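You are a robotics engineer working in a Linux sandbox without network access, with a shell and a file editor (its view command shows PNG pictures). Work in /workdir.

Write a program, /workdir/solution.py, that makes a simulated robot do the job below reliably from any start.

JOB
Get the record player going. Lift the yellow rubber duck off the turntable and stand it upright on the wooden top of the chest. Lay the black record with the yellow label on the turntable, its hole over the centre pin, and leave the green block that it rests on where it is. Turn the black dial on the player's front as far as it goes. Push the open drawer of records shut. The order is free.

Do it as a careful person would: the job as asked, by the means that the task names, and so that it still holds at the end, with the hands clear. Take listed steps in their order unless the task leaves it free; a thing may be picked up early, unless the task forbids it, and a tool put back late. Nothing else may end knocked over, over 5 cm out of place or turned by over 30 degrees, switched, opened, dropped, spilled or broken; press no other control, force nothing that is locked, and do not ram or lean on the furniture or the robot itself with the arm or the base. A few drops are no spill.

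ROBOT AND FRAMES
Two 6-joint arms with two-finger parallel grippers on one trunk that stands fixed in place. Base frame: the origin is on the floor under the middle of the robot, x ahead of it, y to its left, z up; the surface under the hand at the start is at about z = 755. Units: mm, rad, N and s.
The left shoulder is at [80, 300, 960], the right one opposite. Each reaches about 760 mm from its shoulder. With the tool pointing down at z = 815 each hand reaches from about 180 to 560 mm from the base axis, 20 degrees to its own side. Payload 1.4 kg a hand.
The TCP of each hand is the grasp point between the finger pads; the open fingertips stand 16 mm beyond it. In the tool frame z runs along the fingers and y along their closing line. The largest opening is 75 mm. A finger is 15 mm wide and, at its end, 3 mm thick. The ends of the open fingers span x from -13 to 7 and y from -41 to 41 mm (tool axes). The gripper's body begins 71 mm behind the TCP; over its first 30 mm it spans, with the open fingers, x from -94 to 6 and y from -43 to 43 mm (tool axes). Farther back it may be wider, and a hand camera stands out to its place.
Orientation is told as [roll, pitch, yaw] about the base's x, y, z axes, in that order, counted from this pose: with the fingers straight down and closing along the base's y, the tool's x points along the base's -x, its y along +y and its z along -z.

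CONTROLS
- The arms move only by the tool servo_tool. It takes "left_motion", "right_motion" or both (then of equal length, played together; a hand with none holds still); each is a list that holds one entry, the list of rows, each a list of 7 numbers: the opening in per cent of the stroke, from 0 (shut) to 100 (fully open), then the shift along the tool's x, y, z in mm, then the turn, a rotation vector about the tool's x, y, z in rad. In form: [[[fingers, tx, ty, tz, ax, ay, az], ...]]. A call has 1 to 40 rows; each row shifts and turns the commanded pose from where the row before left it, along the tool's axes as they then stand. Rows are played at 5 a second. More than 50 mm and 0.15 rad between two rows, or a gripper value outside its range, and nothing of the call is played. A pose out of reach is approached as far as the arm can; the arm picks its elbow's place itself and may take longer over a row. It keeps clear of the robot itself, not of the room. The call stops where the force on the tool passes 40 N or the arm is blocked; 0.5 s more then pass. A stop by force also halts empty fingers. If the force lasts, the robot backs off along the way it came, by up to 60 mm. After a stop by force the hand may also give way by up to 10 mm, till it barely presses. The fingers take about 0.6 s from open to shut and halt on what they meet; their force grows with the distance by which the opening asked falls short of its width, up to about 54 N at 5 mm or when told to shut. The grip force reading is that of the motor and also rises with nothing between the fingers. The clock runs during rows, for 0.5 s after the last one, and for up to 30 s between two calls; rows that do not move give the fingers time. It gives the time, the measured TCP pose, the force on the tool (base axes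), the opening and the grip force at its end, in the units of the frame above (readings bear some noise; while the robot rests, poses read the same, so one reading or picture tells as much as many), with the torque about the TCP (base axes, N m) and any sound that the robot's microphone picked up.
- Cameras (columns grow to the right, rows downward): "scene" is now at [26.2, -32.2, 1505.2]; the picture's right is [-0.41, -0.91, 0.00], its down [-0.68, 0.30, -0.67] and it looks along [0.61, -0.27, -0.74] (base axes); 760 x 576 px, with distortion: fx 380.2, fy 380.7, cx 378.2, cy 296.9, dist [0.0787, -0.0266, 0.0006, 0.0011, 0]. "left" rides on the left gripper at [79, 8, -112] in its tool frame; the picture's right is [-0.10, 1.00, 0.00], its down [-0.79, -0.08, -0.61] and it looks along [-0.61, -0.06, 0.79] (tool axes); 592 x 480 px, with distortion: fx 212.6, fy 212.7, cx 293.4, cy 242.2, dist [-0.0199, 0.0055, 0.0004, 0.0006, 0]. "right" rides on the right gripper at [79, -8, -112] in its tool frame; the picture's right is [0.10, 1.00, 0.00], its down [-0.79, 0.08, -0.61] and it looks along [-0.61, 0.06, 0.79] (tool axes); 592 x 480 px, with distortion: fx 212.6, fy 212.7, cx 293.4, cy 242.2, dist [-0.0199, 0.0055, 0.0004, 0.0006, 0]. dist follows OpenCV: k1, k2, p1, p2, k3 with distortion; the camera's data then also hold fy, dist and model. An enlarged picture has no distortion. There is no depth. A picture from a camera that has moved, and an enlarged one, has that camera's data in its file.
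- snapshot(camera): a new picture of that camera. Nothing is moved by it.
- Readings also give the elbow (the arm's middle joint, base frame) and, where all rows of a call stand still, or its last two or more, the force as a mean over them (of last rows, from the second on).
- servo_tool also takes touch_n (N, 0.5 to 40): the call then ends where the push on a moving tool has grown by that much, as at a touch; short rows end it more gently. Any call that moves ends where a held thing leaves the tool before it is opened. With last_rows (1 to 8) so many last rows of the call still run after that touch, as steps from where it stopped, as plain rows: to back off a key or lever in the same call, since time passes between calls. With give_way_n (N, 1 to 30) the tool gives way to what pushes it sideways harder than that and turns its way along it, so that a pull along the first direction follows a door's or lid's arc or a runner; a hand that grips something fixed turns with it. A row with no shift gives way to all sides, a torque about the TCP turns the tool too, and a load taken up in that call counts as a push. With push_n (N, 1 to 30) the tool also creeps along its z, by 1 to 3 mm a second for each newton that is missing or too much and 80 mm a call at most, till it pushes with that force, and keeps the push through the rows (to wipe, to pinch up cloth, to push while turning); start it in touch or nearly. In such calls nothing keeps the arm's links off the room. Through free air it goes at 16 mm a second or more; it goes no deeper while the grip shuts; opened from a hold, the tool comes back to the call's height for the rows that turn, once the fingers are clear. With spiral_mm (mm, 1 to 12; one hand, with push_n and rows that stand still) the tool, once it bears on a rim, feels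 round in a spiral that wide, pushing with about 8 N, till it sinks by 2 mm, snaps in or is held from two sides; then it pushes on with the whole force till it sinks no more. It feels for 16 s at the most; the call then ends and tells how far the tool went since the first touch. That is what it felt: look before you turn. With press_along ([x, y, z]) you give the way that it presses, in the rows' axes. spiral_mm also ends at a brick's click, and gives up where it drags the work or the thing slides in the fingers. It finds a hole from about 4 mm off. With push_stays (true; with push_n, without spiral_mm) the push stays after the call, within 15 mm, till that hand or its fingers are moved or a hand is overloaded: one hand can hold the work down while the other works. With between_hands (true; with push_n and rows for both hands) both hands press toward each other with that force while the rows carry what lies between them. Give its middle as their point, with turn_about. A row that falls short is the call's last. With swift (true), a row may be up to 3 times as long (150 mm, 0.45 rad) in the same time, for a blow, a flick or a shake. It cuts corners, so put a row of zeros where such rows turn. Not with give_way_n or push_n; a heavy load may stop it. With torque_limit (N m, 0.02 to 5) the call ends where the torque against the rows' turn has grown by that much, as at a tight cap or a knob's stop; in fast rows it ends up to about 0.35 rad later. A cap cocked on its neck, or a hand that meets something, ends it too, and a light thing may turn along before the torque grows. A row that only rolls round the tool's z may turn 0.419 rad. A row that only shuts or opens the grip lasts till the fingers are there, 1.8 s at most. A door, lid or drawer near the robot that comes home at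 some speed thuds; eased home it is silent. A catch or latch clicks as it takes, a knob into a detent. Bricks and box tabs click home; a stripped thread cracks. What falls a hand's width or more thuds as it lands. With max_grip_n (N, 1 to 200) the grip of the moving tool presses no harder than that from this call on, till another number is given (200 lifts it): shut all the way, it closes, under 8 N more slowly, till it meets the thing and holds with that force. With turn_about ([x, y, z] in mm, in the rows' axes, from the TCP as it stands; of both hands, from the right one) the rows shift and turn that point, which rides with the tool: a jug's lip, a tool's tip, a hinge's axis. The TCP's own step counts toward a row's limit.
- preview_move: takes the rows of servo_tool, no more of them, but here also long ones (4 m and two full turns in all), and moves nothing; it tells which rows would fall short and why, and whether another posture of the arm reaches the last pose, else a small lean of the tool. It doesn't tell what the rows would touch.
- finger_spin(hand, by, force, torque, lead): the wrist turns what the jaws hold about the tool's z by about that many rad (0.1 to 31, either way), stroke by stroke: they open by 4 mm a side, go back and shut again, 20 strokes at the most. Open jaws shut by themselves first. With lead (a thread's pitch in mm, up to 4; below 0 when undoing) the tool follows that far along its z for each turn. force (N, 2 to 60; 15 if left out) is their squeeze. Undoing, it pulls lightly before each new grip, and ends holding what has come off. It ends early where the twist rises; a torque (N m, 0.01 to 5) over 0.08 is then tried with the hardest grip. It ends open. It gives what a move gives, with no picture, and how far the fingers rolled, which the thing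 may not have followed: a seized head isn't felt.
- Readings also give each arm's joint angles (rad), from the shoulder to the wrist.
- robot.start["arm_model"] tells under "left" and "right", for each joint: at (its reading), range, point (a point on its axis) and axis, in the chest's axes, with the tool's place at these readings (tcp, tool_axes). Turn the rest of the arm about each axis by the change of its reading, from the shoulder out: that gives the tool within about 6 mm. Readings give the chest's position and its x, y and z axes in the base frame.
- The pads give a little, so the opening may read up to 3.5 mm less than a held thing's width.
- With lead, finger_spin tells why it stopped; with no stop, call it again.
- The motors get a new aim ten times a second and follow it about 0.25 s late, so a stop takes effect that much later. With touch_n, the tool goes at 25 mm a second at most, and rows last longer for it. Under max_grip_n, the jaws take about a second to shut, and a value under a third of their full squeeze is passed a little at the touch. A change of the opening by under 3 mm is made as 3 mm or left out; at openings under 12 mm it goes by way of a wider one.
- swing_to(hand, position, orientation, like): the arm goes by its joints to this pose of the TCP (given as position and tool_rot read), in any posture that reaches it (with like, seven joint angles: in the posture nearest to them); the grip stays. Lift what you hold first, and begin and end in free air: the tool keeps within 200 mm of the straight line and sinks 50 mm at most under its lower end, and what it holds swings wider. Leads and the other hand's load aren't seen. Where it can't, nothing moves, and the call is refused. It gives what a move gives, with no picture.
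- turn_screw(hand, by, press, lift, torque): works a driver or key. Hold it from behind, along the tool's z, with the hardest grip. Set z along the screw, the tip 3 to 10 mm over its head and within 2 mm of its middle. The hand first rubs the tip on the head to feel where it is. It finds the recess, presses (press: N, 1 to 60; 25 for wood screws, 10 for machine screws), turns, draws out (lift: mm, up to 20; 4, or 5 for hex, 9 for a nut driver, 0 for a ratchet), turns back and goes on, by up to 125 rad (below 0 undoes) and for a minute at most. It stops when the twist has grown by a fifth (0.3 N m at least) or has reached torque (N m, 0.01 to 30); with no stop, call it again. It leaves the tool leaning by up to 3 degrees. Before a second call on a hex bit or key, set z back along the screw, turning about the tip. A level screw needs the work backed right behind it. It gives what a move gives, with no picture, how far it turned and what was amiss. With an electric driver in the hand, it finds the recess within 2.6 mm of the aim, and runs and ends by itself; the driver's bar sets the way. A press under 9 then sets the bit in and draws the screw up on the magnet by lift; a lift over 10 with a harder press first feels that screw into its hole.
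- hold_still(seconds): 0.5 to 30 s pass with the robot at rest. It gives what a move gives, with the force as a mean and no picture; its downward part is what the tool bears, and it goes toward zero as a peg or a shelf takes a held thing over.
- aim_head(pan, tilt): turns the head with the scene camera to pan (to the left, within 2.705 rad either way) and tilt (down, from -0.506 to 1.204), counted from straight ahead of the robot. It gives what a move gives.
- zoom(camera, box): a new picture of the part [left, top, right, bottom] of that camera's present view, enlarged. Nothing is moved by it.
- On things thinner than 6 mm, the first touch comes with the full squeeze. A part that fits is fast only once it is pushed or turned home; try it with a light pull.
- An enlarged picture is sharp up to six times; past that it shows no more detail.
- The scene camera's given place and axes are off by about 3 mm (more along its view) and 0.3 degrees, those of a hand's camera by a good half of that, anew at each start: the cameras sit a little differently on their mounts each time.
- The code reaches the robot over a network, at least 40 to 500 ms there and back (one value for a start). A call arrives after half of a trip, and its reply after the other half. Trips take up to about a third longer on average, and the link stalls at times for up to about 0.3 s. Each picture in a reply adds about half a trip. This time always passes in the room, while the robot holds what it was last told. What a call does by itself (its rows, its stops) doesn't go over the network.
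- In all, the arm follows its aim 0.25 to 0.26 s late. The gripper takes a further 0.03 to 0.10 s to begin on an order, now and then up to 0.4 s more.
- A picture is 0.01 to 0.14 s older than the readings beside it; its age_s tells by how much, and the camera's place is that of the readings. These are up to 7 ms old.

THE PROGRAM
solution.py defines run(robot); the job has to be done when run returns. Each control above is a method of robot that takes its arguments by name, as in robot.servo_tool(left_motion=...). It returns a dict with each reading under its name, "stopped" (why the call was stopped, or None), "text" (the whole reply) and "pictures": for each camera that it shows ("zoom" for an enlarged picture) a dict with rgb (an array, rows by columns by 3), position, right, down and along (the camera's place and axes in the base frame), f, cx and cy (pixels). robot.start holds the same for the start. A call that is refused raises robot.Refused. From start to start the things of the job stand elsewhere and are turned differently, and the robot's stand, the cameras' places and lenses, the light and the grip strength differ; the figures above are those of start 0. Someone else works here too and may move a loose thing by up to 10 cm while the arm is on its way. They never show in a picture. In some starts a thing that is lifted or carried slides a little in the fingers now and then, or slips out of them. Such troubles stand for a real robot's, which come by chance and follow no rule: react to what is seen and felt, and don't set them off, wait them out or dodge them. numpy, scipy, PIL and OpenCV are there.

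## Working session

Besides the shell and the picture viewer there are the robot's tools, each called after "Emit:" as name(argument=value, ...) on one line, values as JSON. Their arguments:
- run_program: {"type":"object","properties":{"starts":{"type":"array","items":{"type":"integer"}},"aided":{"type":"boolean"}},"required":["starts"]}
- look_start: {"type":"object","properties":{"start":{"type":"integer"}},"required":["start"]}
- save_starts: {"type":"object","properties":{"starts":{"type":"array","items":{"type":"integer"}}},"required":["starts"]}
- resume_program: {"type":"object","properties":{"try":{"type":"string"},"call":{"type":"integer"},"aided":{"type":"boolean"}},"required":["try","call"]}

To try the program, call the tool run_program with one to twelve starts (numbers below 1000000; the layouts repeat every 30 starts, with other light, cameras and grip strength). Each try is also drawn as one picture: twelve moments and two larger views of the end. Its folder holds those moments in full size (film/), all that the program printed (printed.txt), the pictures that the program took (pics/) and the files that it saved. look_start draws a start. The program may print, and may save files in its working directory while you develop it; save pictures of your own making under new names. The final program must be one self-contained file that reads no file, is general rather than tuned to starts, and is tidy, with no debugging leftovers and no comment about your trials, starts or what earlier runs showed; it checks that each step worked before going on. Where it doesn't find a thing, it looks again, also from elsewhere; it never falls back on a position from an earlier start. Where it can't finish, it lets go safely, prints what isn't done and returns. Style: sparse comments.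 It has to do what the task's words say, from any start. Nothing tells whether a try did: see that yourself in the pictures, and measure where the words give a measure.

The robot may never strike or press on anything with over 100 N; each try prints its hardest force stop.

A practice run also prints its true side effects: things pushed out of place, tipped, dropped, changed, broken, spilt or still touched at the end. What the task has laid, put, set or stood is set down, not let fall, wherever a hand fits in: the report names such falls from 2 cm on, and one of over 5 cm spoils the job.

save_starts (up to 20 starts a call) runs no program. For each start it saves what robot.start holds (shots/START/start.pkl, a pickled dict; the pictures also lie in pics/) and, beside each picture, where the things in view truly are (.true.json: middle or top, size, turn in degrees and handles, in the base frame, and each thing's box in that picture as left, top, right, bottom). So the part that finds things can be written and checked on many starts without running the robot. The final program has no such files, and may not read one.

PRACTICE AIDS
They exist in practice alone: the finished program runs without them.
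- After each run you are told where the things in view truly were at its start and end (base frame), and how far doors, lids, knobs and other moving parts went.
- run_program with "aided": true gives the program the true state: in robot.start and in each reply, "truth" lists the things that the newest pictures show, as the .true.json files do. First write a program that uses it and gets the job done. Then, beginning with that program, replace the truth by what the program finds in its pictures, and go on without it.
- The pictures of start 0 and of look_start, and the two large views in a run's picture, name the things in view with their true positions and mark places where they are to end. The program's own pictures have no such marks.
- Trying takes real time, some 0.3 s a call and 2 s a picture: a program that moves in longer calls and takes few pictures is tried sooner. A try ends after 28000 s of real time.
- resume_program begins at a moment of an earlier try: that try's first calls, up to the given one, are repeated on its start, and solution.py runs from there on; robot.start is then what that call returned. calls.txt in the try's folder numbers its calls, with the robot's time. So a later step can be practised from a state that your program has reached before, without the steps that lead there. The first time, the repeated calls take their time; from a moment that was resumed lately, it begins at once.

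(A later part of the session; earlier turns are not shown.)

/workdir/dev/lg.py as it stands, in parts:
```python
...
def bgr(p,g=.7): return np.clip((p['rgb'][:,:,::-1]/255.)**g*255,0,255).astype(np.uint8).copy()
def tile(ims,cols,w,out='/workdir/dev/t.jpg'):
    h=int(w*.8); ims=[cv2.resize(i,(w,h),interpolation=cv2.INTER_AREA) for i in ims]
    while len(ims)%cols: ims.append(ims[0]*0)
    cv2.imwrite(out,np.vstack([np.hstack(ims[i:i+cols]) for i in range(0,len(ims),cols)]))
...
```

Emit:
run_program(starts=[301,302,303,304,305,306,307,308,309,310,311,312])

```text
start 301: the program ran to its end; ended at 268 s after 120 calls; force stops 0; side effects: none; picture: runs/034_start301/film.png
truly, at the start (base frame, mm): rubber duck middle [726.0, -78.0, 874.0], turned -13.0 degrees; music chest top top [634.0, -245.0, 752.0], turned -134.0 degrees; valse record middle [473.0, -241.0, 813.0], turned -44.0 degrees; turntable top [754.0, -40.0, 836.0], turned -134.0 degrees; record player dial middle [548.0, -42.0, 792.0], turned to 0.0 degrees (shut 0.0, open 60.0); records drawer middle [702.0, -8.0, 624.0], slid to 70.0 (shut 0.0, open 299.0); block of soap middle [473.0, -241.0, 782.0], turned -44.0 degrees; cards drawer middle [450.0, -366.0, 624.0], slid to 0.0 (shut 0.0, open 299.0); tone arm middle [667.0, -172.0, 866.0], turned to -13.6 degrees (shut -14.0, open 0.0); tone arm pivot middle [706.0, -210.0, 851.0], turned to 0.0 degrees (shut 0.0, open 36.0); record player cord middle [776.0, -316.0, 769.0]; record player plug middle [789.0, -396.0, 852.0], turned -134.0 degrees; record player middle [726.0, -68.0, 794.0], turned -134.0 degrees; maps drawer middle [450.0, -366.0, 472.0], slid to 0.0 (shut 0.0, open 299.0); tango record middle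 [600.0, -42.0, 587.0], turned -36.0 degrees; turntable middle [754.0, -40.0, 831.0], turned to -0.0 degrees (shut 0.0, open 360.0)
truly, at the end (base frame, mm): rubber duck middle [581.0, -400.0, 790.0], turned -3.0 degrees; music chest top top [634.0, -245.0, 752.0], turned -134.0 degrees; valse record middle [754.0, -39.0, 837.0], turned -131.0 degrees; turntable top [754.0, -40.0, 836.0], turned -156.0 degrees; record player dial middle [548.0, -42.0, 792.0], turned to 60.0 degrees (shut 0.0, open 60.0); records drawer middle [752.0, -57.0, 624.0], slid to -0.0 (shut 0.0, open 299.0); tone arm middle [667.0, -172.0, 867.0], turned to -13.7 degrees (shut -14.0, open 0.0); tone arm pivot middle [706.0, -210.0, 851.0], turned to 0.0 degrees (shut 0.0, open 36.0); record player plug middle [789.0, -396.0, 852.0], turned -134.0 degrees; block of soap middle [473.0, -241.0, 782.0], turned -44.0 degrees; record player cord middle [776.0, -316.0, 769.0]; record player middle [726.0, -68.0, 794.0], turned -134.0 degrees; turntable middle [754.0, -40.0, 831.0], turned to 5422.0 degrees (shut 0.0, open 360.0)
truly, parts that move: record player dial turns from 0 (shut) to 60 (open) degrees: 0 at the start, 0 to 60 on the way, 60 at the end; records drawer slides from 0 (shut) to 299 (open) mm: 70 at the start, -0 to 70 on the way, -0 at the end; cards drawer slides from 0 (shut) to 299 (open) mm: 0 at the start, 0 to 0 on the way, 0 at the end; tone arm turns from -14 (shut) to 0 (open) degrees: -13.6 at the start, -13.7 to -13.6 on the way, -13.7 at the end; tone arm pivot turns from 0 (shut) to 36 (open) degrees: 0 at the start, 0 to 0 on the way, 0 at the end; maps drawer slides from 0 (shut) to 299 (open) mm: 0 at the start, 0 to 0 on the way, 0 at the end; turntable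 turns from 0 (shut) to 360 (open) degrees: -0 at the start, -0.7 to 5422 on the way, 5422 at the end; candles drawer slides from 0 (shut) to 299 (open) mm: 0 at the start, 0 to 0 on the way, 0 at the end
Done.

start 302: the program ran to its end; ended at 386 s after 134 calls; force stops 0; side effects: none; picture: runs/034_start302/film.png
truly, at the start (base frame, mm): rubber duck middle [534.0, -541.0, 882.0], turned -135.0 degrees; music chest top top [283.0, -642.0, 760.0], turned -175.0 degrees; valse record middle [162.0, -535.0, 820.0], turned -85.0 degrees; turntable top [506.0, -562.0, 843.0], turned -175.0 degrees; record player dial middle [348.0, -431.0, 799.0], turned to 0.0 degrees (shut 0.0, open 60.0); records drawer middle [487.0, -505.0, 631.0], slid to 70.0 (shut 0.0, open 299.0); block of soap middle [162.0, -535.0, 789.0], turned -85.0 degrees; tone arm middle [355.0, -607.0, 874.0], turned to -13.6 degrees (shut -14.0, open 0.0); tone arm pivot middle [360.0, -661.0, 858.0], turned to 0.0 degrees (shut 0.0, open 36.0); record player cord middle [345.0, -788.0, 776.0]; record player plug middle [303.0, -857.0, 859.0], turned -175.0 degrees; cards drawer middle [63.0, -615.0, 631.0], slid to 0.0 (shut 0.0, open 299.0); record player middle [466.0, -566.0, 802.0], turned -175.0 degrees; turntable middle [506.0, -562.0, 838.0], turned to -0.0 degrees (shut 0.0, open 360.0); tango record middle [387.0, -465.0, 595.0], turned -77.0 degrees; candle snuffer middle [440.0, 324.0, 477.0], turned 100.0 degrees
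truly, at the end (base frame, mm): rubber duck middle [194.0, -751.0, 797.0], turned 160.0 degrees; music chest top top [283.0, -642.0, 760.0], turned -175.0 degrees; valse record middle [507.0, -562.0, 844.0], turned 87.0 degrees; turntable top [506.0, -562.0, 843.0], turned 10.0 degrees; record player dial middle [348.0, -431.0, 799.0], turned to 60.0 degrees (shut 0.0, open 60.0); records drawer middle [493.0, -574.0, 631.0], slid to -0.0 (shut 0.0, open 299.0)
truly, parts that move: record player dial turns from 0 (shut) to 60 (open) degrees: 0 at the start, 0 to 60 on the way, 60 at the end; records drawer slides from 0 (shut) to 299 (open) mm: 70 at the start, -0 to 70 on the way, -0 at the end; tone arm turns from -14 (shut) to 0 (open) degrees: -13.6 at the start, -13.7 to -13.6 on the way, -13.7 at the end; tone arm pivot turns from 0 (shut) to 36 (open) degrees: 0 at the start, 0 to 0 on the way, 0 at the end; cards drawer slides from 0 (shut) to 299 (open) mm: 0 at the start, 0 to 0 on the way, 0 at the end; turntable turns from 0 (shut) to 360 (open) degrees: -0 at the start, -0 to 3373.3 on the way, 3373.3 at the end; maps drawer slides from 0 (shut) to 299 (open) mm: 0 at the start, 0 to 0 on the way, 0 at the end; candles drawer slides from 0 (shut) to 299 (open) mm: 0 at the start, 0 to 0 on the way, 0 at the end
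Done.

start 303: the program ran to its end; ended at 264 s after 119 calls; force stops 0; side effects: none; picture: runs/034_start303/film.png
truly, at the start (base frame, mm): rubber duck middle [720.0, -21.0, 881.0], turned 114.0 degrees; music chest top top [649.0, -214.0, 759.0], turned -132.0 degrees; valse record middle [488.0, -216.0, 820.0], turned -42.0 degrees; turntable top [762.0, -5.0, 843.0], turned -132.0 degrees; record player dial middle [556.0, -14.0, 799.0], turned to 0.0 degrees (shut 0.0, open 60.0); records drawer middle [709.0, 24.0, 631.0], slid to 70.0 (shut 0.0, open 299.0); block of soap middle [488.0, -216.0, 789.0], turned -42.0 degrees; cards drawer middle [469.0, -342.0, 631.0], slid to 0.0 (shut 0.0, open 299.0); tone arm middle [680.0, -141.0, 874.0], turned to -13.6 degrees (shut -14.0, open 0.0); tone arm pivot middle [720.0, -177.0, 858.0], turned to 0.0 degrees (shut 0.0, open 36.0); record player plug middle [809.0, -360.0, 859.0], turned -132.0 degrees; record player cord middle [794.0, -280.0, 776.0]; maps drawer middle [469.0, -342.0, 479.0], slid to 0.0 (shut 0.0, open 299.0); record player middle [735.0, -35.0, 802.0], turned -132.0 degrees
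truly, at the end (base frame, mm): rubber duck middle [650.0, -362.0, 797.0], turned 125.0 degrees; music chest top top [649.0, -214.0, 759.0], turned -132.0 degrees; valse record middle [762.0, -6.0, 844.0], turned -54.0 degrees; turntable top [762.0, -5.0, 843.0], turned -74.0 degrees; record player dial middle [556.0, -14.0, 799.0], turned to 60.0 degrees (shut 0.0, open 60.0); records drawer middle [760.0, -23.0, 631.0], slid to -0.0 (shut 0.0, open 299.0); tone arm middle [680.0, -141.0, 874.0], turned to -13.7 degrees (shut -14.0, open 0.0); tone arm pivot middle [720.0, -177.0, 858.0], turned to 0.0 degrees (shut 0.0, open 36.0); block of soap middle [488.0, -216.0, 789.0], turned -42.0 degrees
truly, parts that move: record player dial turns from 0 (shut) to 60 (open) degrees: 0 at the start, 0 to 60 on the way, 60 at the end; records drawer slides from 0 (shut) to 299 (open) mm: 70 at the start, -0 to 70 on the way, -0 at the end; cards drawer slides from 0 (shut) to 299 (open) mm: 0 at the start, 0 to 0 on the way, 0 at the end; tone arm turns from -14 (shut) to 0 (open) degrees: -13.6 at the start, -13.7 to -13.6 on the way, -13.7 at the end; tone arm pivot turns from 0 (shut) to 36 (open) degrees: 0 at the start, 0 to 0 on the way, 0 at the end; maps drawer slides from 0 (shut) to 299 (open) mm: 0 at the start, 0 to 0 on the way, 0 at the end; turntable turns from 0 (shut) to 360 (open) degrees: 0 at the start, -0.8 to 2242.3 on the way, 2242.3 at the end; candles drawer slides from 0 (shut) to 299 (open) mm: 0 at the start, 0 to 0 on the way, 0 at the end
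Done.

start 304: the program ran to its end; ended at 348 s after 130 calls; force stops 0; side effects: none; picture: runs/034_start304/film.png
truly, at the start (base frame, mm): rubber duck middle [710.0, -20.0, 872.0], turned -133.0 degrees; music chest top top [646.0, -246.0, 750.0], turned -132.0 degrees; valse record middle [485.0, -248.0, 811.0], turned -42.0 degrees; record player dial middle [552.0, -46.0, 790.0], turned to 0.0 degrees (shut 0.0, open 60.0); records drawer middle [704.0, -7.0, 622.0], slid to 70.0 (shut 0.0, open 299.0); block of soap middle [485.0, -248.0, 780.0], turned -42.0 degrees
truly, at the end (base frame, mm): rubber duck middle [649.0, -390.0, 788.0], turned -155.0 degrees; music chest top top [646.0, -246.0, 750.0], turned -132.0 degrees; valse record middle [757.0, -36.0, 835.0], turned -122.0 degrees; turntable top [758.0, -36.0, 834.0], turned -154.0 degrees; record player dial middle [552.0, -46.0, 790.0], turned to 60.0 degrees (shut 0.0, open 60.0); records drawer middle [756.0, -54.0, 622.0], slid to -0.0 (shut 0.0, open 299.0); block of soap middle [485.0, -248.0, 780.0], turned -42.0 degrees; record player plug middle [806.0, -391.0, 850.0], turned -132.0 degrees; tone arm pivot middle [717.0, -208.0, 849.0], turned to 0.0 degrees (shut 0.0, open 36.0); tone arm middle [676.0, -172.0, 865.0], turned to -13.7 degrees (shut -14.0, open 0.0); record player cord middle [791.0, -312.0, 767.0]; cards drawer middle [466.0, -374.0, 622.0], slid to 0.0 (shut 0.0, open 299.0); record player middle [731.0, -66.0, 793.0], turned -132.0 degrees
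truly, parts that move: record player dial turns from 0 (shut) to 60 (open) degrees: 0 at the start, 0 to 60 on the way, 60 at the end; records drawer slides from 0 (shut) to 299 (open) mm: 70 at the start, -0 to 70 on the way, -0 at the end; tone arm turns from -14 (shut) to 0 (open) degrees: -13.6 at the start, -13.7 to -13.6 on the way, -13.7 at the end; cards drawer slides from 0 (shut) to 299 (open) mm: 0 at the start, 0 to 0 on the way, 0 at the end; tone arm pivot turns from 0 (shut) to 36 (open) degrees: 0 at the start, 0 to 0 on the way, 0 at the end; turntable turns from 0 (shut) to 360 (open) degrees: 0 at the start, 0 to 21.1 on the way, 20.9 at the end; turntable turns from 0 (shut) to 360 (open) degrees: 0 at the start, 0 to 2834.3 on the way, 2834.3 at the end; candles drawer slides from 0 (shut) to 299 (open) mm: 0 at the start, 0 to 0 on the way, 0 at the end
Done.

start 305: the program ran to its end; ended at 257 s after 120 calls; force stops 0; side effects: none; picture: runs/034_start305/film.png
truly, at the start (base frame, mm): music chest top top [381.0, -651.0, 751.0], turned -176.0 degrees; valse record middle [262.0, -542.0, 812.0], turned -86.0 degrees; record player dial middle [450.0, -441.0, 791.0], turned to 0.0 degrees (shut 0.0, open 60.0); records drawer middle [587.0, -517.0, 623.0], slid to 70.0 (shut 0.0, open 299.0); block of soap middle [262.0, -542.0, 781.0], turned -86.0 degrees; tone arm middle [453.0, -618.0, 866.0], turned to -13.6 degrees (shut -14.0, open 0.0); tone arm pivot middle [458.0, -672.0, 850.0], turned to 0.0 degrees (shut 0.0, open 36.0); record player middle [566.0, -578.0, 794.0], turned -176.0 degrees
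truly, at the end (base frame, mm): rubber duck middle [259.0, -739.0, 789.0], turned -62.0 degrees; music chest top top [381.0, -651.0, 751.0], turned -176.0 degrees; valse record middle [606.0, -576.0, 836.0], turned 83.0 degrees; turntable top [606.0, -575.0, 835.0], turned -44.0 degrees; record player dial middle [450.0, -441.0, 791.0], turned to 60.0 degrees (shut 0.0, open 60.0); records drawer middle [593.0, -587.0, 623.0], slid to -0.0 (shut 0.0, open 299.0); block of soap middle [262.0, -542.0, 781.0], turned -86.0 degrees; cards drawer middle [162.0, -620.0, 623.0], slid to 0.0 (shut 0.0, open 299.0)
truly, parts that move: record player dial turns from 0 (shut) to 60 (open) degrees: 0 at the start, 0 to 60 on the way, 60 at the end; records drawer slides from 0 (shut) to 299 (open) mm: 70 at the start, -0 to 70 on the way, -0 at the end; tone arm turns from -14 (shut) to 0 (open) degrees: -13.6 at the start, -13.7 to -13.6 on the way, -13.7 at the end; tone arm pivot turns from 0 (shut) to 36 (open) degrees: 0 at the start, 0 to 0 on the way, 0 at the end; turntable turns from 0 (shut) to 360 (open) degrees: -0 at the start, -0 to -0 on the way, -0 at the end; turntable turns from 0 (shut) to 360 (open) degrees: -0 at the start, -0 to 2520.9 on the way, 2520.9 at the end; cards drawer slides from 0 (shut) to 299 (open) mm: 0 at the start, 0 to 0 on the way, 0 at the end; candles drawer slides from 0 (shut) to 299 (open) mm: 0 at the start, 0 to 0 on the way, 0 at the end
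Done.

start 306: the program ran to its end; ended at 294 s after 124 calls; force stops 0; side effects: none; picture: runs/034_start306/film.png
truly, at the start (base frame, mm): rubber duck middle [725.0, -4.0, 875.0], turned 122.0 degrees; music chest top top [640.0, -248.0, 753.0], turned -132.0 degrees; valse record middle [478.0, -252.0, 814.0], turned -42.0 degrees; turntable top [749.0, -38.0, 837.0], turned -132.0 degrees; record player dial middle [544.0, -49.0, 793.0], turned to 0.0 degrees (shut 0.0, open 60.0); records drawer middle [696.0, -9.0, 625.0], slid to 70.0 (shut 0.0, open 299.0); block of soap middle [478.0, -252.0, 783.0], turned -42.0 degrees; cards drawer middle [461.0, -378.0, 625.0], slid to 0.0 (shut 0.0, open 299.0); tone arm middle [669.0, -174.0, 868.0], turned to -13.6 degrees (shut -14.0, open 0.0); tone arm pivot middle [710.0, -210.0, 852.0], turned to 0.0 degrees (shut 0.0, open 36.0); record player cord middle [785.0, -313.0, 770.0]; record player middle [723.0, -68.0, 795.0], turned -132.0 degrees; record player plug middle [801.0, -392.0, 853.0], turned -132.0 degrees; maps drawer middle [461.0, -378.0, 473.0], slid to 0.0 (shut 0.0, open 299.0); tango record middle [596.0, -48.0, 588.0], turned -34.0 degrees; turntable middle [749.0, -38.0, 832.0], turned to -0.0 degrees (shut 0.0, open 360.0)
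truly, at the end (base frame, mm): rubber duck middle [653.0, -397.0, 791.0], turned -179.0 degrees; music chest top top [640.0, -248.0, 753.0], turned -132.0 degrees; valse record middle [749.0, -39.0, 838.0], turned 87.0 degrees; turntable top [749.0, -38.0, 837.0], turned 39.0 degrees; record player dial middle [544.0, -49.0, 793.0], turned to 60.0 degrees (shut 0.0, open 60.0); records drawer middle [748.0, -56.0, 625.0], slid to -0.0 (shut 0.0, open 299.0); tone arm middle [669.0, -174.0, 868.0], turned to -13.7 degrees (shut -14.0, open 0.0); tone arm pivot middle [710.0, -210.0, 852.0], turned to 0.0 degrees (shut 0.0, open 36.0); block of soap middle [478.0, -252.0, 783.0], turned -42.0 degrees
truly, parts that move: record player dial turns from 0 (shut) to 60 (open) degrees: 0 at the start, 0 to 60 on the way, 60 at the end; records drawer slides from 0 (shut) to 299 (open) mm: 70 at the start, -0 to 70 on the way, -0 at the end; cards drawer slides from 0 (shut) to 299 (open) mm: 0 at the start, 0 to 0 on the way, 0 at the end; tone arm turns from -14 (shut) to 0 (open) degrees: -13.6 at the start, -13.7 to -13.6 on the way, -13.7 at the end; tone arm pivot turns from 0 (shut) to 36 (open) degrees: 0 at the start, 0 to 0 on the way, 0 at the end; maps drawer slides from 0 (shut) to 299 (open) mm: 0 at the start, 0 to 0 on the way, 0 at the end; turntable turns from 0 (shut) to 360 (open) degrees: -0 at the start, -63 to 2452.6 on the way, 2452.6 at the end; candles drawer slides from 0 (shut) to 299 (open) mm: 0 at the start, 0 to 0 on the way, 0 at the end
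Done.

start 307: the program ran to its end; ended at 230 s after 120 calls; force stops 0; side effects: none; picture: runs/034_start307/film.png
truly, at the start (base frame, mm): rubber duck middle [721.0, -74.0, 885.0], turned 160.0 degrees; music chest top top [631.0, -258.0, 763.0], turned -135.0 degrees; valse record middle [470.0, -251.0, 824.0], turned -45.0 degrees; turntable top [754.0, -56.0, 847.0], turned -135.0 degrees; record player dial middle [549.0, -53.0, 803.0], turned to 0.0 degrees (shut 0.0, open 60.0); records drawer middle [703.0, -23.0, 635.0], slid to 70.0 (shut 0.0, open 299.0); block of soap middle [470.0, -251.0, 793.0], turned -45.0 degrees; cards drawer middle [444.0, -376.0, 635.0], slid to 0.0 (shut 0.0, open 299.0); tone arm middle [665.0, -186.0, 878.0], turned to -13.6 degrees (shut -14.0, open 0.0); tone arm pivot middle [704.0, -225.0, 862.0], turned to 0.0 degrees (shut 0.0, open 36.0); record player cord middle [772.0, -332.0, 780.0]; record player plug middle [783.0, -412.0, 863.0], turned -135.0 degrees; record player middle [726.0, -84.0, 805.0], turned -135.0 degrees; maps drawer middle [444.0, -376.0, 483.0], slid to 0.0 (shut 0.0, open 299.0); tango record middle [601.0, -55.0, 598.0], turned -37.0 degrees; turntable middle [754.0, -56.0, 842.0], turned to 0.0 degrees (shut 0.0, open 360.0)
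truly, at the end (base frame, mm): rubber duck middle [635.0, -414.0, 801.0], turned 148.0 degrees; music chest top top [631.0, -258.0, 763.0], turned -135.0 degrees; valse record middle [754.0, -56.0, 848.0], turned 0.0 degrees; turntable top [754.0, -56.0, 847.0], turned -20.0 degrees; record player dial middle [549.0, -53.0, 803.0], turned to 60.0 degrees (shut 0.0, open 60.0); records drawer middle [752.0, -73.0, 635.0], slid to -0.0 (shut 0.0, open 299.0); tone arm middle [665.0, -186.0, 878.0], turned to -13.7 degrees (shut -14.0, open 0.0); tone arm pivot middle [704.0, -225.0, 862.0], turned to 0.0 degrees (shut 0.0, open 36.0); block of soap middle [470.0, -251.0, 793.0], turned -45.0 degrees; turntable middle [754.0, -56.0, 842.0], turned to 4564.8 degrees (shut 0.0, open 360.0); record player middle [726.0, -84.0, 805.0], turned -135.0 degrees
truly, parts that move: record player dial turns from 0 (shut) to 60 (open) degrees: 0 at the start, 0 to 60 on the way, 60 at the end; records drawer slides from 0 (shut) to 299 (open) mm: 70 at the start, -0 to 70 on the way, -0 at the end; cards drawer slides from 0 (shut) to 299 (open) mm: 0 at the start, 0 to 0 on the way, 0 at the end; tone arm turns from -14 (shut) to 0 (open) degrees: -13.6 at the start, -13.7 to -13.6 on the way, -13.7 at the end; tone arm pivot turns from 0 (shut) to 36 (open) degrees: 0 at the start, 0 to 0 on the way, 0 at the end; maps drawer slides from 0 (shut) to 299 (open) mm: 0 at the start, 0 to 0 on the way, 0 at the end; turntable turns from 0 (shut) to 360 (open) degrees: 0 at the start, -2.2 to 4564.8 on the way, 4564.8 at the end; candles drawer slides from 0 (shut) to 299 (open) mm: 0 at the start, 0 to 0 on the way, 0 at the end
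Done.

start 308: the program ran to its end; ended at 302 s after 130 calls; force stops 0; side effects: none; picture: runs/034_start308/film.png
truly, at the start (base frame, mm): rubber duck middle [708.0, -84.0, 872.0], turned 108.0 degrees; music chest top top [633.0, -265.0, 750.0], turned -132.0 degrees; valse record middle [472.0, -269.0, 811.0], turned -42.0 degrees; record player dial middle [538.0, -66.0, 790.0], turned to 0.0 degrees (shut 0.0, open 60.0); records drawer middle [690.0, -26.0, 622.0], slid to 70.0 (shut 0.0, open 299.0); block of soap middle [472.0, -269.0, 780.0], turned -42.0 degrees
truly, at the end (base frame, mm): rubber duck middle [622.0, -411.0, 788.0], turned 42.0 degrees; music chest top top [633.0, -265.0, 750.0], turned -132.0 degrees; valse record middle [742.0, -55.0, 835.0], turned -72.0 degrees; turntable top [743.0, -55.0, 834.0], turned -167.0 degrees; record player dial middle [538.0, -66.0, 790.0], turned to 60.0 degrees (shut 0.0, open 60.0); records drawer middle [742.0, -73.0, 622.0], slid to -0.0 (shut 0.0, open 299.0); tone arm middle [662.0, -191.0, 865.0], turned to -13.7 degrees (shut -14.0, open 0.0); tone arm pivot middle [703.0, -227.0, 849.0], turned to 0.0 degrees (shut 0.0, open 36.0); turntable middle [743.0, -55.0, 829.0], turned to 5075.3 degrees (shut 0.0, open 360.0)
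truly, parts that move: record player dial turns from 0 (shut) to 60 (open) degrees: 0 at the start, 0 to 60 on the way, 60 at the end; records drawer slides from 0 (shut) to 299 (open) mm: 70 at the start, 0 to 70 on the way, -0 at the end; tone arm turns from -14 (shut) to 0 (open) degrees: -13.6 at the start, -13.7 to -13.6 on the way, -13.7 at the end; tone arm pivot turns from 0 (shut) to 36 (open) degrees: 0 at the start, 0 to 0 on the way, 0 at the end; cards drawer slides from 0 (shut) to 299 (open) mm: 0 at the start, 0 to 0 on the way, 0 at the end; turntable turns from 0 (shut) to 360 (open) degrees: -0 at the start, -1 to 74.3 on the way, 74.3 at the end; turntable turns from 0 (shut) to 360 (open) degrees: -0 at the start, -0 to 5075.3 on the way, 5075.3 at the end; candles drawer slides from 0 (shut) to 299 (open) mm: 0 at the start, 0 to 0 on the way, 0 at the end
Done.

start 309: the program ran to its end; ended at 372 s after 153 calls; force stops 0; side effects: none; picture: runs/034_start309/film.png
truly, at the start (base frame, mm): rubber duck middle [791.0, -38.0, 879.0], turned -37.0 degrees; music chest top top [646.0, -286.0, 758.0], turned -129.0 degrees; valse record middle [485.0, -297.0, 819.0], turned -39.0 degrees; turntable top [747.0, -72.0, 842.0], turned -129.0 degrees; record player dial middle [542.0, -92.0, 798.0], turned to 0.0 degrees (shut 0.0, open 60.0); records drawer middle [692.0, -45.0, 629.0], slid to 70.0 (shut 0.0, open 299.0); block of soap middle [485.0, -297.0, 788.0], turned -39.0 degrees; tone arm middle [672.0, -211.0, 872.0], turned to -13.6 degrees (shut -14.0, open 0.0); cards drawer middle [473.0, -424.0, 629.0], slid to 0.0 (shut 0.0, open 299.0); tone arm pivot middle [714.0, -245.0, 857.0], turned to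 0.0 degrees (shut 0.0, open 36.0); record player middle [721.0, -103.0, 800.0], turned -129.0 degrees; record player cord middle [794.0, -345.0, 775.0]; tango record middle [594.0, -88.0, 593.0], turned -31.0 degrees; turntable middle [747.0, -72.0, 836.0], turned to 0.0 degrees (shut 0.0, open 360.0); record player plug middle [813.0, -423.0, 858.0], turned -129.0 degrees; maps drawer middle [473.0, -424.0, 477.0], slid to 0.0 (shut 0.0, open 299.0)
truly, at the end (base frame, mm): rubber duck middle [668.0, -417.0, 795.0], turned -170.0 degrees; music chest top top [646.0, -286.0, 758.0], turned -129.0 degrees; valse record middle [746.0, -71.0, 843.0], turned -2.0 degrees; turntable top [747.0, -72.0, 842.0], turned 108.0 degrees; record player dial middle [542.0, -92.0, 798.0], turned to 60.0 degrees (shut 0.0, open 60.0); records drawer middle [746.0, -89.0, 629.0], slid to -0.0 (shut 0.0, open 299.0); tone arm middle [672.0, -211.0, 872.0], turned to -13.7 degrees (shut -14.0, open 0.0); tone arm pivot middle [714.0, -245.0, 857.0], turned to 0.0 degrees (shut 0.0, open 36.0)
truly, parts that move: record player dial turns from 0 (shut) to 60 (open) degrees: 0 at the start, 0 to 60 on the way, 60 at the end; records drawer slides from 0 (shut) to 299 (open) mm: 70 at the start, -0 to 70 on the way, -0 at the end; tone arm turns from -14 (shut) to 0 (open) degrees: -13.6 at the start, -13.7 to -13.6 on the way, -13.7 at the end; cards drawer slides from 0 (shut) to 299 (open) mm: 0 at the start, 0 to 0 on the way, 0 at the end; tone arm pivot turns from 0 (shut) to 36 (open) degrees: 0 at the start, 0 to 0 on the way, 0 at the end; turntable turns from 0 (shut) to 360 (open) degrees: 0 at the start, -0.5 to 2464.4 on the way, 2464.4 at the end; maps drawer slides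 from 0 (shut) to 299 (open) mm: 0 at the start, 0 to 0 on the way, 0 at the end; candles drawer slides from 0 (shut) to 299 (open) mm: 0 at the start, 0 to 0 on the way, 0 at the end
Done.

start 310: the program ran to its end; ended at 288 s after 131 calls; force stops 0; side effects: none; picture: runs/034_start310/film.png
truly, at the start (base frame, mm): rubber duck middle [567.0, 104.0, 885.0], turned 138.0 degrees; music chest top top [687.0, -111.0, 763.0], turned -84.0 degrees; valse record middle [581.0, -233.0, 824.0], turned 6.0 degrees; turntable top [604.0, 112.0, 847.0], turned -84.0 degrees; record player dial middle [475.0, -48.0, 803.0], turned to 0.0 degrees (shut 0.0, open 60.0); records drawer middle [547.0, 91.0, 635.0], slid to 70.0 (shut 0.0, open 299.0); block of soap middle [581.0, -233.0, 793.0], turned 6.0 degrees; turntable middle [604.0, 112.0, 842.0], turned to 0.0 degrees (shut 0.0, open 360.0); record player middle [608.0, 72.0, 806.0], turned -84.0 degrees; gavotte record middle [487.0, 180.0, 599.0], turned 108.0 degrees; cards drawer middle [663.0, -330.0, 635.0], slid to 0.0 (shut 0.0, open 299.0); tone arm middle [651.0, -39.0, 878.0], turned to -13.6 degrees (shut -14.0, open 0.0); tone arm pivot middle [705.0, -33.0, 862.0], turned to 0.0 degrees (shut 0.0, open 36.0); tango record middle [508.0, -9.0, 599.0], turned 14.0 degrees
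truly, at the end (base frame, mm): rubber duck middle [743.0, -377.0, 801.0], turned 180.0 degrees; music chest top top [687.0, -111.0, 763.0], turned -84.0 degrees; valse record middle [604.0, 111.0, 848.0], turned 3.0 degrees; turntable top [604.0, 112.0, 847.0], turned 20.0 degrees; record player dial middle [475.0, -48.0, 803.0], turned to 60.0 degrees (shut 0.0, open 60.0); records drawer middle [616.0, 99.0, 635.0], slid to -0.0 (shut 0.0, open 299.0); block of soap middle [581.0, -233.0, 793.0], turned 6.0 degrees; tone arm middle [651.0, -39.0, 878.0], turned to -13.7 degrees (shut -14.0, open 0.0); cards drawer middle [663.0, -330.0, 635.0], slid to 0.0 (shut 0.0, open 299.0); tone arm pivot middle [705.0, -33.0, 862.0], turned to 0.0 degrees (shut 0.0, open 36.0); record player middle [608.0, 72.0, 806.0], turned -84.0 degrees
truly, parts that move: record player dial turns from 0 (shut) to 60 (open) degrees: 0 at the start, 0 to 60 on the way, 60 at the end; records drawer slides from 0 (shut) to 299 (open) mm: 70 at the start, -0 to 70 on the way, -0 at the end; turntable turns from 0 (shut) to 360 (open) degrees: 0 at the start, -63.3 to 2143.1 on the way, 2143.1 at the end; cards drawer slides from 0 (shut) to 299 (open) mm: 0 at the start, 0 to 0 on the way, 0 at the end; tone arm turns from -14 (shut) to 0 (open) degrees: -13.6 at the start, -13.7 to -13.6 on the way, -13.7 at the end; tone arm pivot turns from 0 (shut) to 36 (open) degrees: 0 at the start, 0 to 0 on the way, 0 at the end; turntable turns from 0 (shut) to 360 (open) degrees: 0 at the start, 0 to 0 on the way, 0 at the end; candles drawer slides from 0 (shut) to 299 (open) mm: 0 at the start, 0 to 0 on the way, 0 at the end
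Done.

start 311: the program ran to its end; ended at 320 s after 147 calls; force stops 0; side effects: none; picture: runs/034_start311/film.png
truly, at the start (base frame, mm): rubber duck middle [673.0, -74.0, 879.0], turned 22.0 degrees; music chest top top [555.0, -223.0, 758.0], turned -141.0 degrees; valse record middle [395.0, -199.0, 819.0], turned -51.0 degrees; turntable top [698.0, -34.0, 842.0], turned -141.0 degrees; record player dial middle [494.0, -11.0, 798.0], turned to 0.0 degrees (shut 0.0, open 60.0); records drawer middle [651.0, 4.0, 629.0], slid to 70.0 (shut 0.0, open 299.0); block of soap middle [395.0, -199.0, 788.0], turned -51.0 degrees; tone arm middle [596.0, -155.0, 872.0], turned to -13.6 degrees (shut -14.0, open 0.0); tone arm pivot middle [630.0, -197.0, 857.0], turned to 0.0 degrees (shut 0.0, open 36.0); cards drawer middle [357.0, -321.0, 629.0], slid to 0.0 (shut 0.0, open 299.0); record player plug middle [690.0, -391.0, 858.0], turned -141.0 degrees; record player cord middle [687.0, -311.0, 775.0]; record player middle [667.0, -59.0, 800.0], turned -141.0 degrees; turntable middle [698.0, -34.0, 836.0], turned to 0.0 degrees (shut 0.0, open 360.0); maps drawer middle [357.0, -321.0, 477.0], slid to 0.0 (shut 0.0, open 299.0); java record middle [664.0, -167.0, 593.0], turned 145.0 degrees
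truly, at the end (base frame, mm): rubber duck middle [526.0, -345.0, 795.0], turned -8.0 degrees; music chest top top [555.0, -223.0, 758.0], turned -141.0 degrees; valse record middle [698.0, -34.0, 843.0], turned 47.0 degrees; turntable top [698.0, -34.0, 842.0], turned -116.0 degrees; record player dial middle [494.0, -11.0, 798.0], turned to 60.0 degrees (shut 0.0, open 60.0); records drawer middle [694.0, -51.0, 629.0], slid to -0.0 (shut 0.0, open 299.0); tone arm middle [596.0, -155.0, 872.0], turned to -13.7 degrees (shut -14.0, open 0.0); tone arm pivot middle [631.0, -197.0, 857.0], turned to 0.0 degrees (shut 0.0, open 36.0); turntable middle [698.0, -34.0, 836.0], turned to 15454.2 degrees (shut 0.0, open 360.0); record player plug middle [690.0, -391.0, 858.0], turned -141.0 degrees
truly, parts that move: record player dial turns from 0 (shut) to 60 (open) degrees: 0 at the start, 0 to 60 on the way, 60 at the end; records drawer slides from 0 (shut) to 299 (open) mm: 70 at the start, -0 to 70 on the way, -0 at the end; tone arm turns from -14 (shut) to 0 (open) degrees: -13.6 at the start, -13.7 to -13.6 on the way, -13.7 at the end; tone arm pivot turns from 0 (shut) to 36 (open) degrees: 0 at the start, 0 to 0 on the way, 0 at the end; cards drawer slides from 0 (shut) to 299 (open) mm: 0 at the start, 0 to 0 on the way, 0 at the end; turntable turns from 0 (shut) to 360 (open) degrees: 0 at the start, 0 to 15454.2 on the way, 15454.2 at the end; maps drawer slides from 0 (shut) to 299 (open) mm: 0 at the start, 0 to 0 on the way, 0 at the end; candles drawer slides from 0 (shut) to 299 (open) mm: 0 at the start, 0 to 0 on the way, 0 at the end
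Done.

start 312: the program ran to its end; ended at 354 s after 141 calls; force stops 0; side effects: none; picture: runs/034_start312/film.png
truly, at the start (base frame, mm): rubber duck middle [772.0, -92.0, 887.0], turned -95.0 degrees; music chest top top [648.0, -270.0, 765.0], turned -131.0 degrees; valse record middle [487.0, -277.0, 826.0], turned -41.0 degrees; turntable top [754.0, -57.0, 849.0], turned -131.0 degrees; record player dial middle [549.0, -73.0, 805.0], turned to 0.0 degrees (shut 0.0, open 60.0); records drawer middle [700.0, -30.0, 636.0], slid to 70.0 (shut 0.0, open 299.0); block of soap middle [487.0, -277.0, 795.0], turned -41.0 degrees; cards drawer middle [472.0, -403.0, 636.0], slid to 0.0 (shut 0.0, open 299.0); tone arm middle [676.0, -195.0, 879.0], turned to -13.6 degrees (shut -14.0, open 0.0); tone arm pivot middle [718.0, -230.0, 864.0], turned to 0.0 degrees (shut 0.0, open 36.0); record player middle [728.0, -88.0, 807.0], turned -131.0 degrees; record player cord middle [795.0, -331.0, 782.0]; tango record middle [601.0, -70.0, 600.0], turned -33.0 degrees; maps drawer middle [472.0, -403.0, 484.0], slid to 0.0 (shut 0.0, open 299.0); record player plug middle [813.0, -410.0, 865.0], turned -131.0 degrees; turntable middle [754.0, -57.0, 843.0], turned to 0.0 degrees (shut 0.0, open 360.0)
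truly, at the end (base frame, mm): rubber duck middle [659.0, -414.0, 802.0], turned -168.0 degrees; music chest top top [648.0, -270.0, 765.0], turned -131.0 degrees; valse record middle [754.0, -58.0, 850.0], turned 155.0 degrees; turntable top [754.0, -57.0, 849.0], turned -21.0 degrees; record player dial middle [549.0, -73.0, 805.0], turned to 60.0 degrees (shut 0.0, open 60.0); records drawer middle [753.0, -75.0, 636.0], slid to -0.0 (shut 0.0, open 299.0); tone arm middle [676.0, -195.0, 879.0], turned to -13.7 degrees (shut -14.0, open 0.0); tone arm pivot middle [718.0, -230.0, 864.0], turned to 0.0 degrees (shut 0.0, open 36.0); turntable middle [754.0, -57.0, 843.0], turned to 5290.4 degrees (shut 0.0, open 360.0); block of soap middle [487.0, -277.0, 795.0], turned -41.0 degrees; record player middle [728.0, -88.0, 807.0], turned -131.0 degrees
truly, parts that move: record player dial turns from 0 (shut) to 60 (open) degrees: 0 at the start, 0 to 60 on the way, 60 at the end; records drawer slides from 0 (shut) to 299 (open) mm: 70 at the start, -0 to 70 on the way, -0 at the end; cards drawer slides from 0 (shut) to 299 (open) mm: 0 at the start, 0 to 0 on the way, 0 at the end; tone arm turns from -14 (shut) to 0 (open) degrees: -13.6 at the start, -13.7 to -13.6 on the way, -13.7 at the end; tone arm pivot turns from 0 (shut) to 36 (open) degrees: 0 at the start, 0 to 0 on the way, 0 at the end; maps drawer slides from 0 (shut) to 299 (open) mm: 0 at the start, 0 to 0 on the way, 0 at the end; turntable turns from 0 (shut) to 360 (open) degrees: 0 at the start, -0.1 to 5290.4 on the way, 5290.4 at the end; candles drawer slides from 0 (shut) to 299 (open) mm: 0 at the start, 0 to 0 on the way, 0 at the end
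Done.
```

```bash
cd /workdir/dev; cat > ends.py <<'E'
from lg import *
import json
ims=[]
for D in sorted(sum([glob.glob(f'/workdir/runs/{r}_start*') for r in sys.argv[1:]],[])):
    F=sorted(glob.glob(D+'/pics/*_scene.png'))
    if not F: continue
    im=cv2.imread(F[-1]); h=cv2.cvtColor(im,cv2.COLOR_BGR2HSV)
    m=((h[...,0]>18)&(h[...,0]<38)&(h[...,1]>150)&(h[...,2]>90)); m[380:]=0; m[:100]=0; m[:,:130]=0; m[:,560:]=0
    y,x=np.nonzero(m); cx,cy=int((np.percentile(x,5)+np.percentile(x,95))/2),int(np.median(y))+25
    c=cv2.resize(im[max(cy-100,0):cy+100,max(cx-135,0):cx+115],(400,320)); c=bgr({'rgb':c[:,:,::-1]})
    cv2.putText(c,D.split('start')[-1],(5,25),0,.8,(0,0,255),2); ims.append(c)
tile(ims,4 if len(ims)<13 else 6,340 if len(ims)<13 else 270)
E
python ends.py 034
```

```text
(no output)
```

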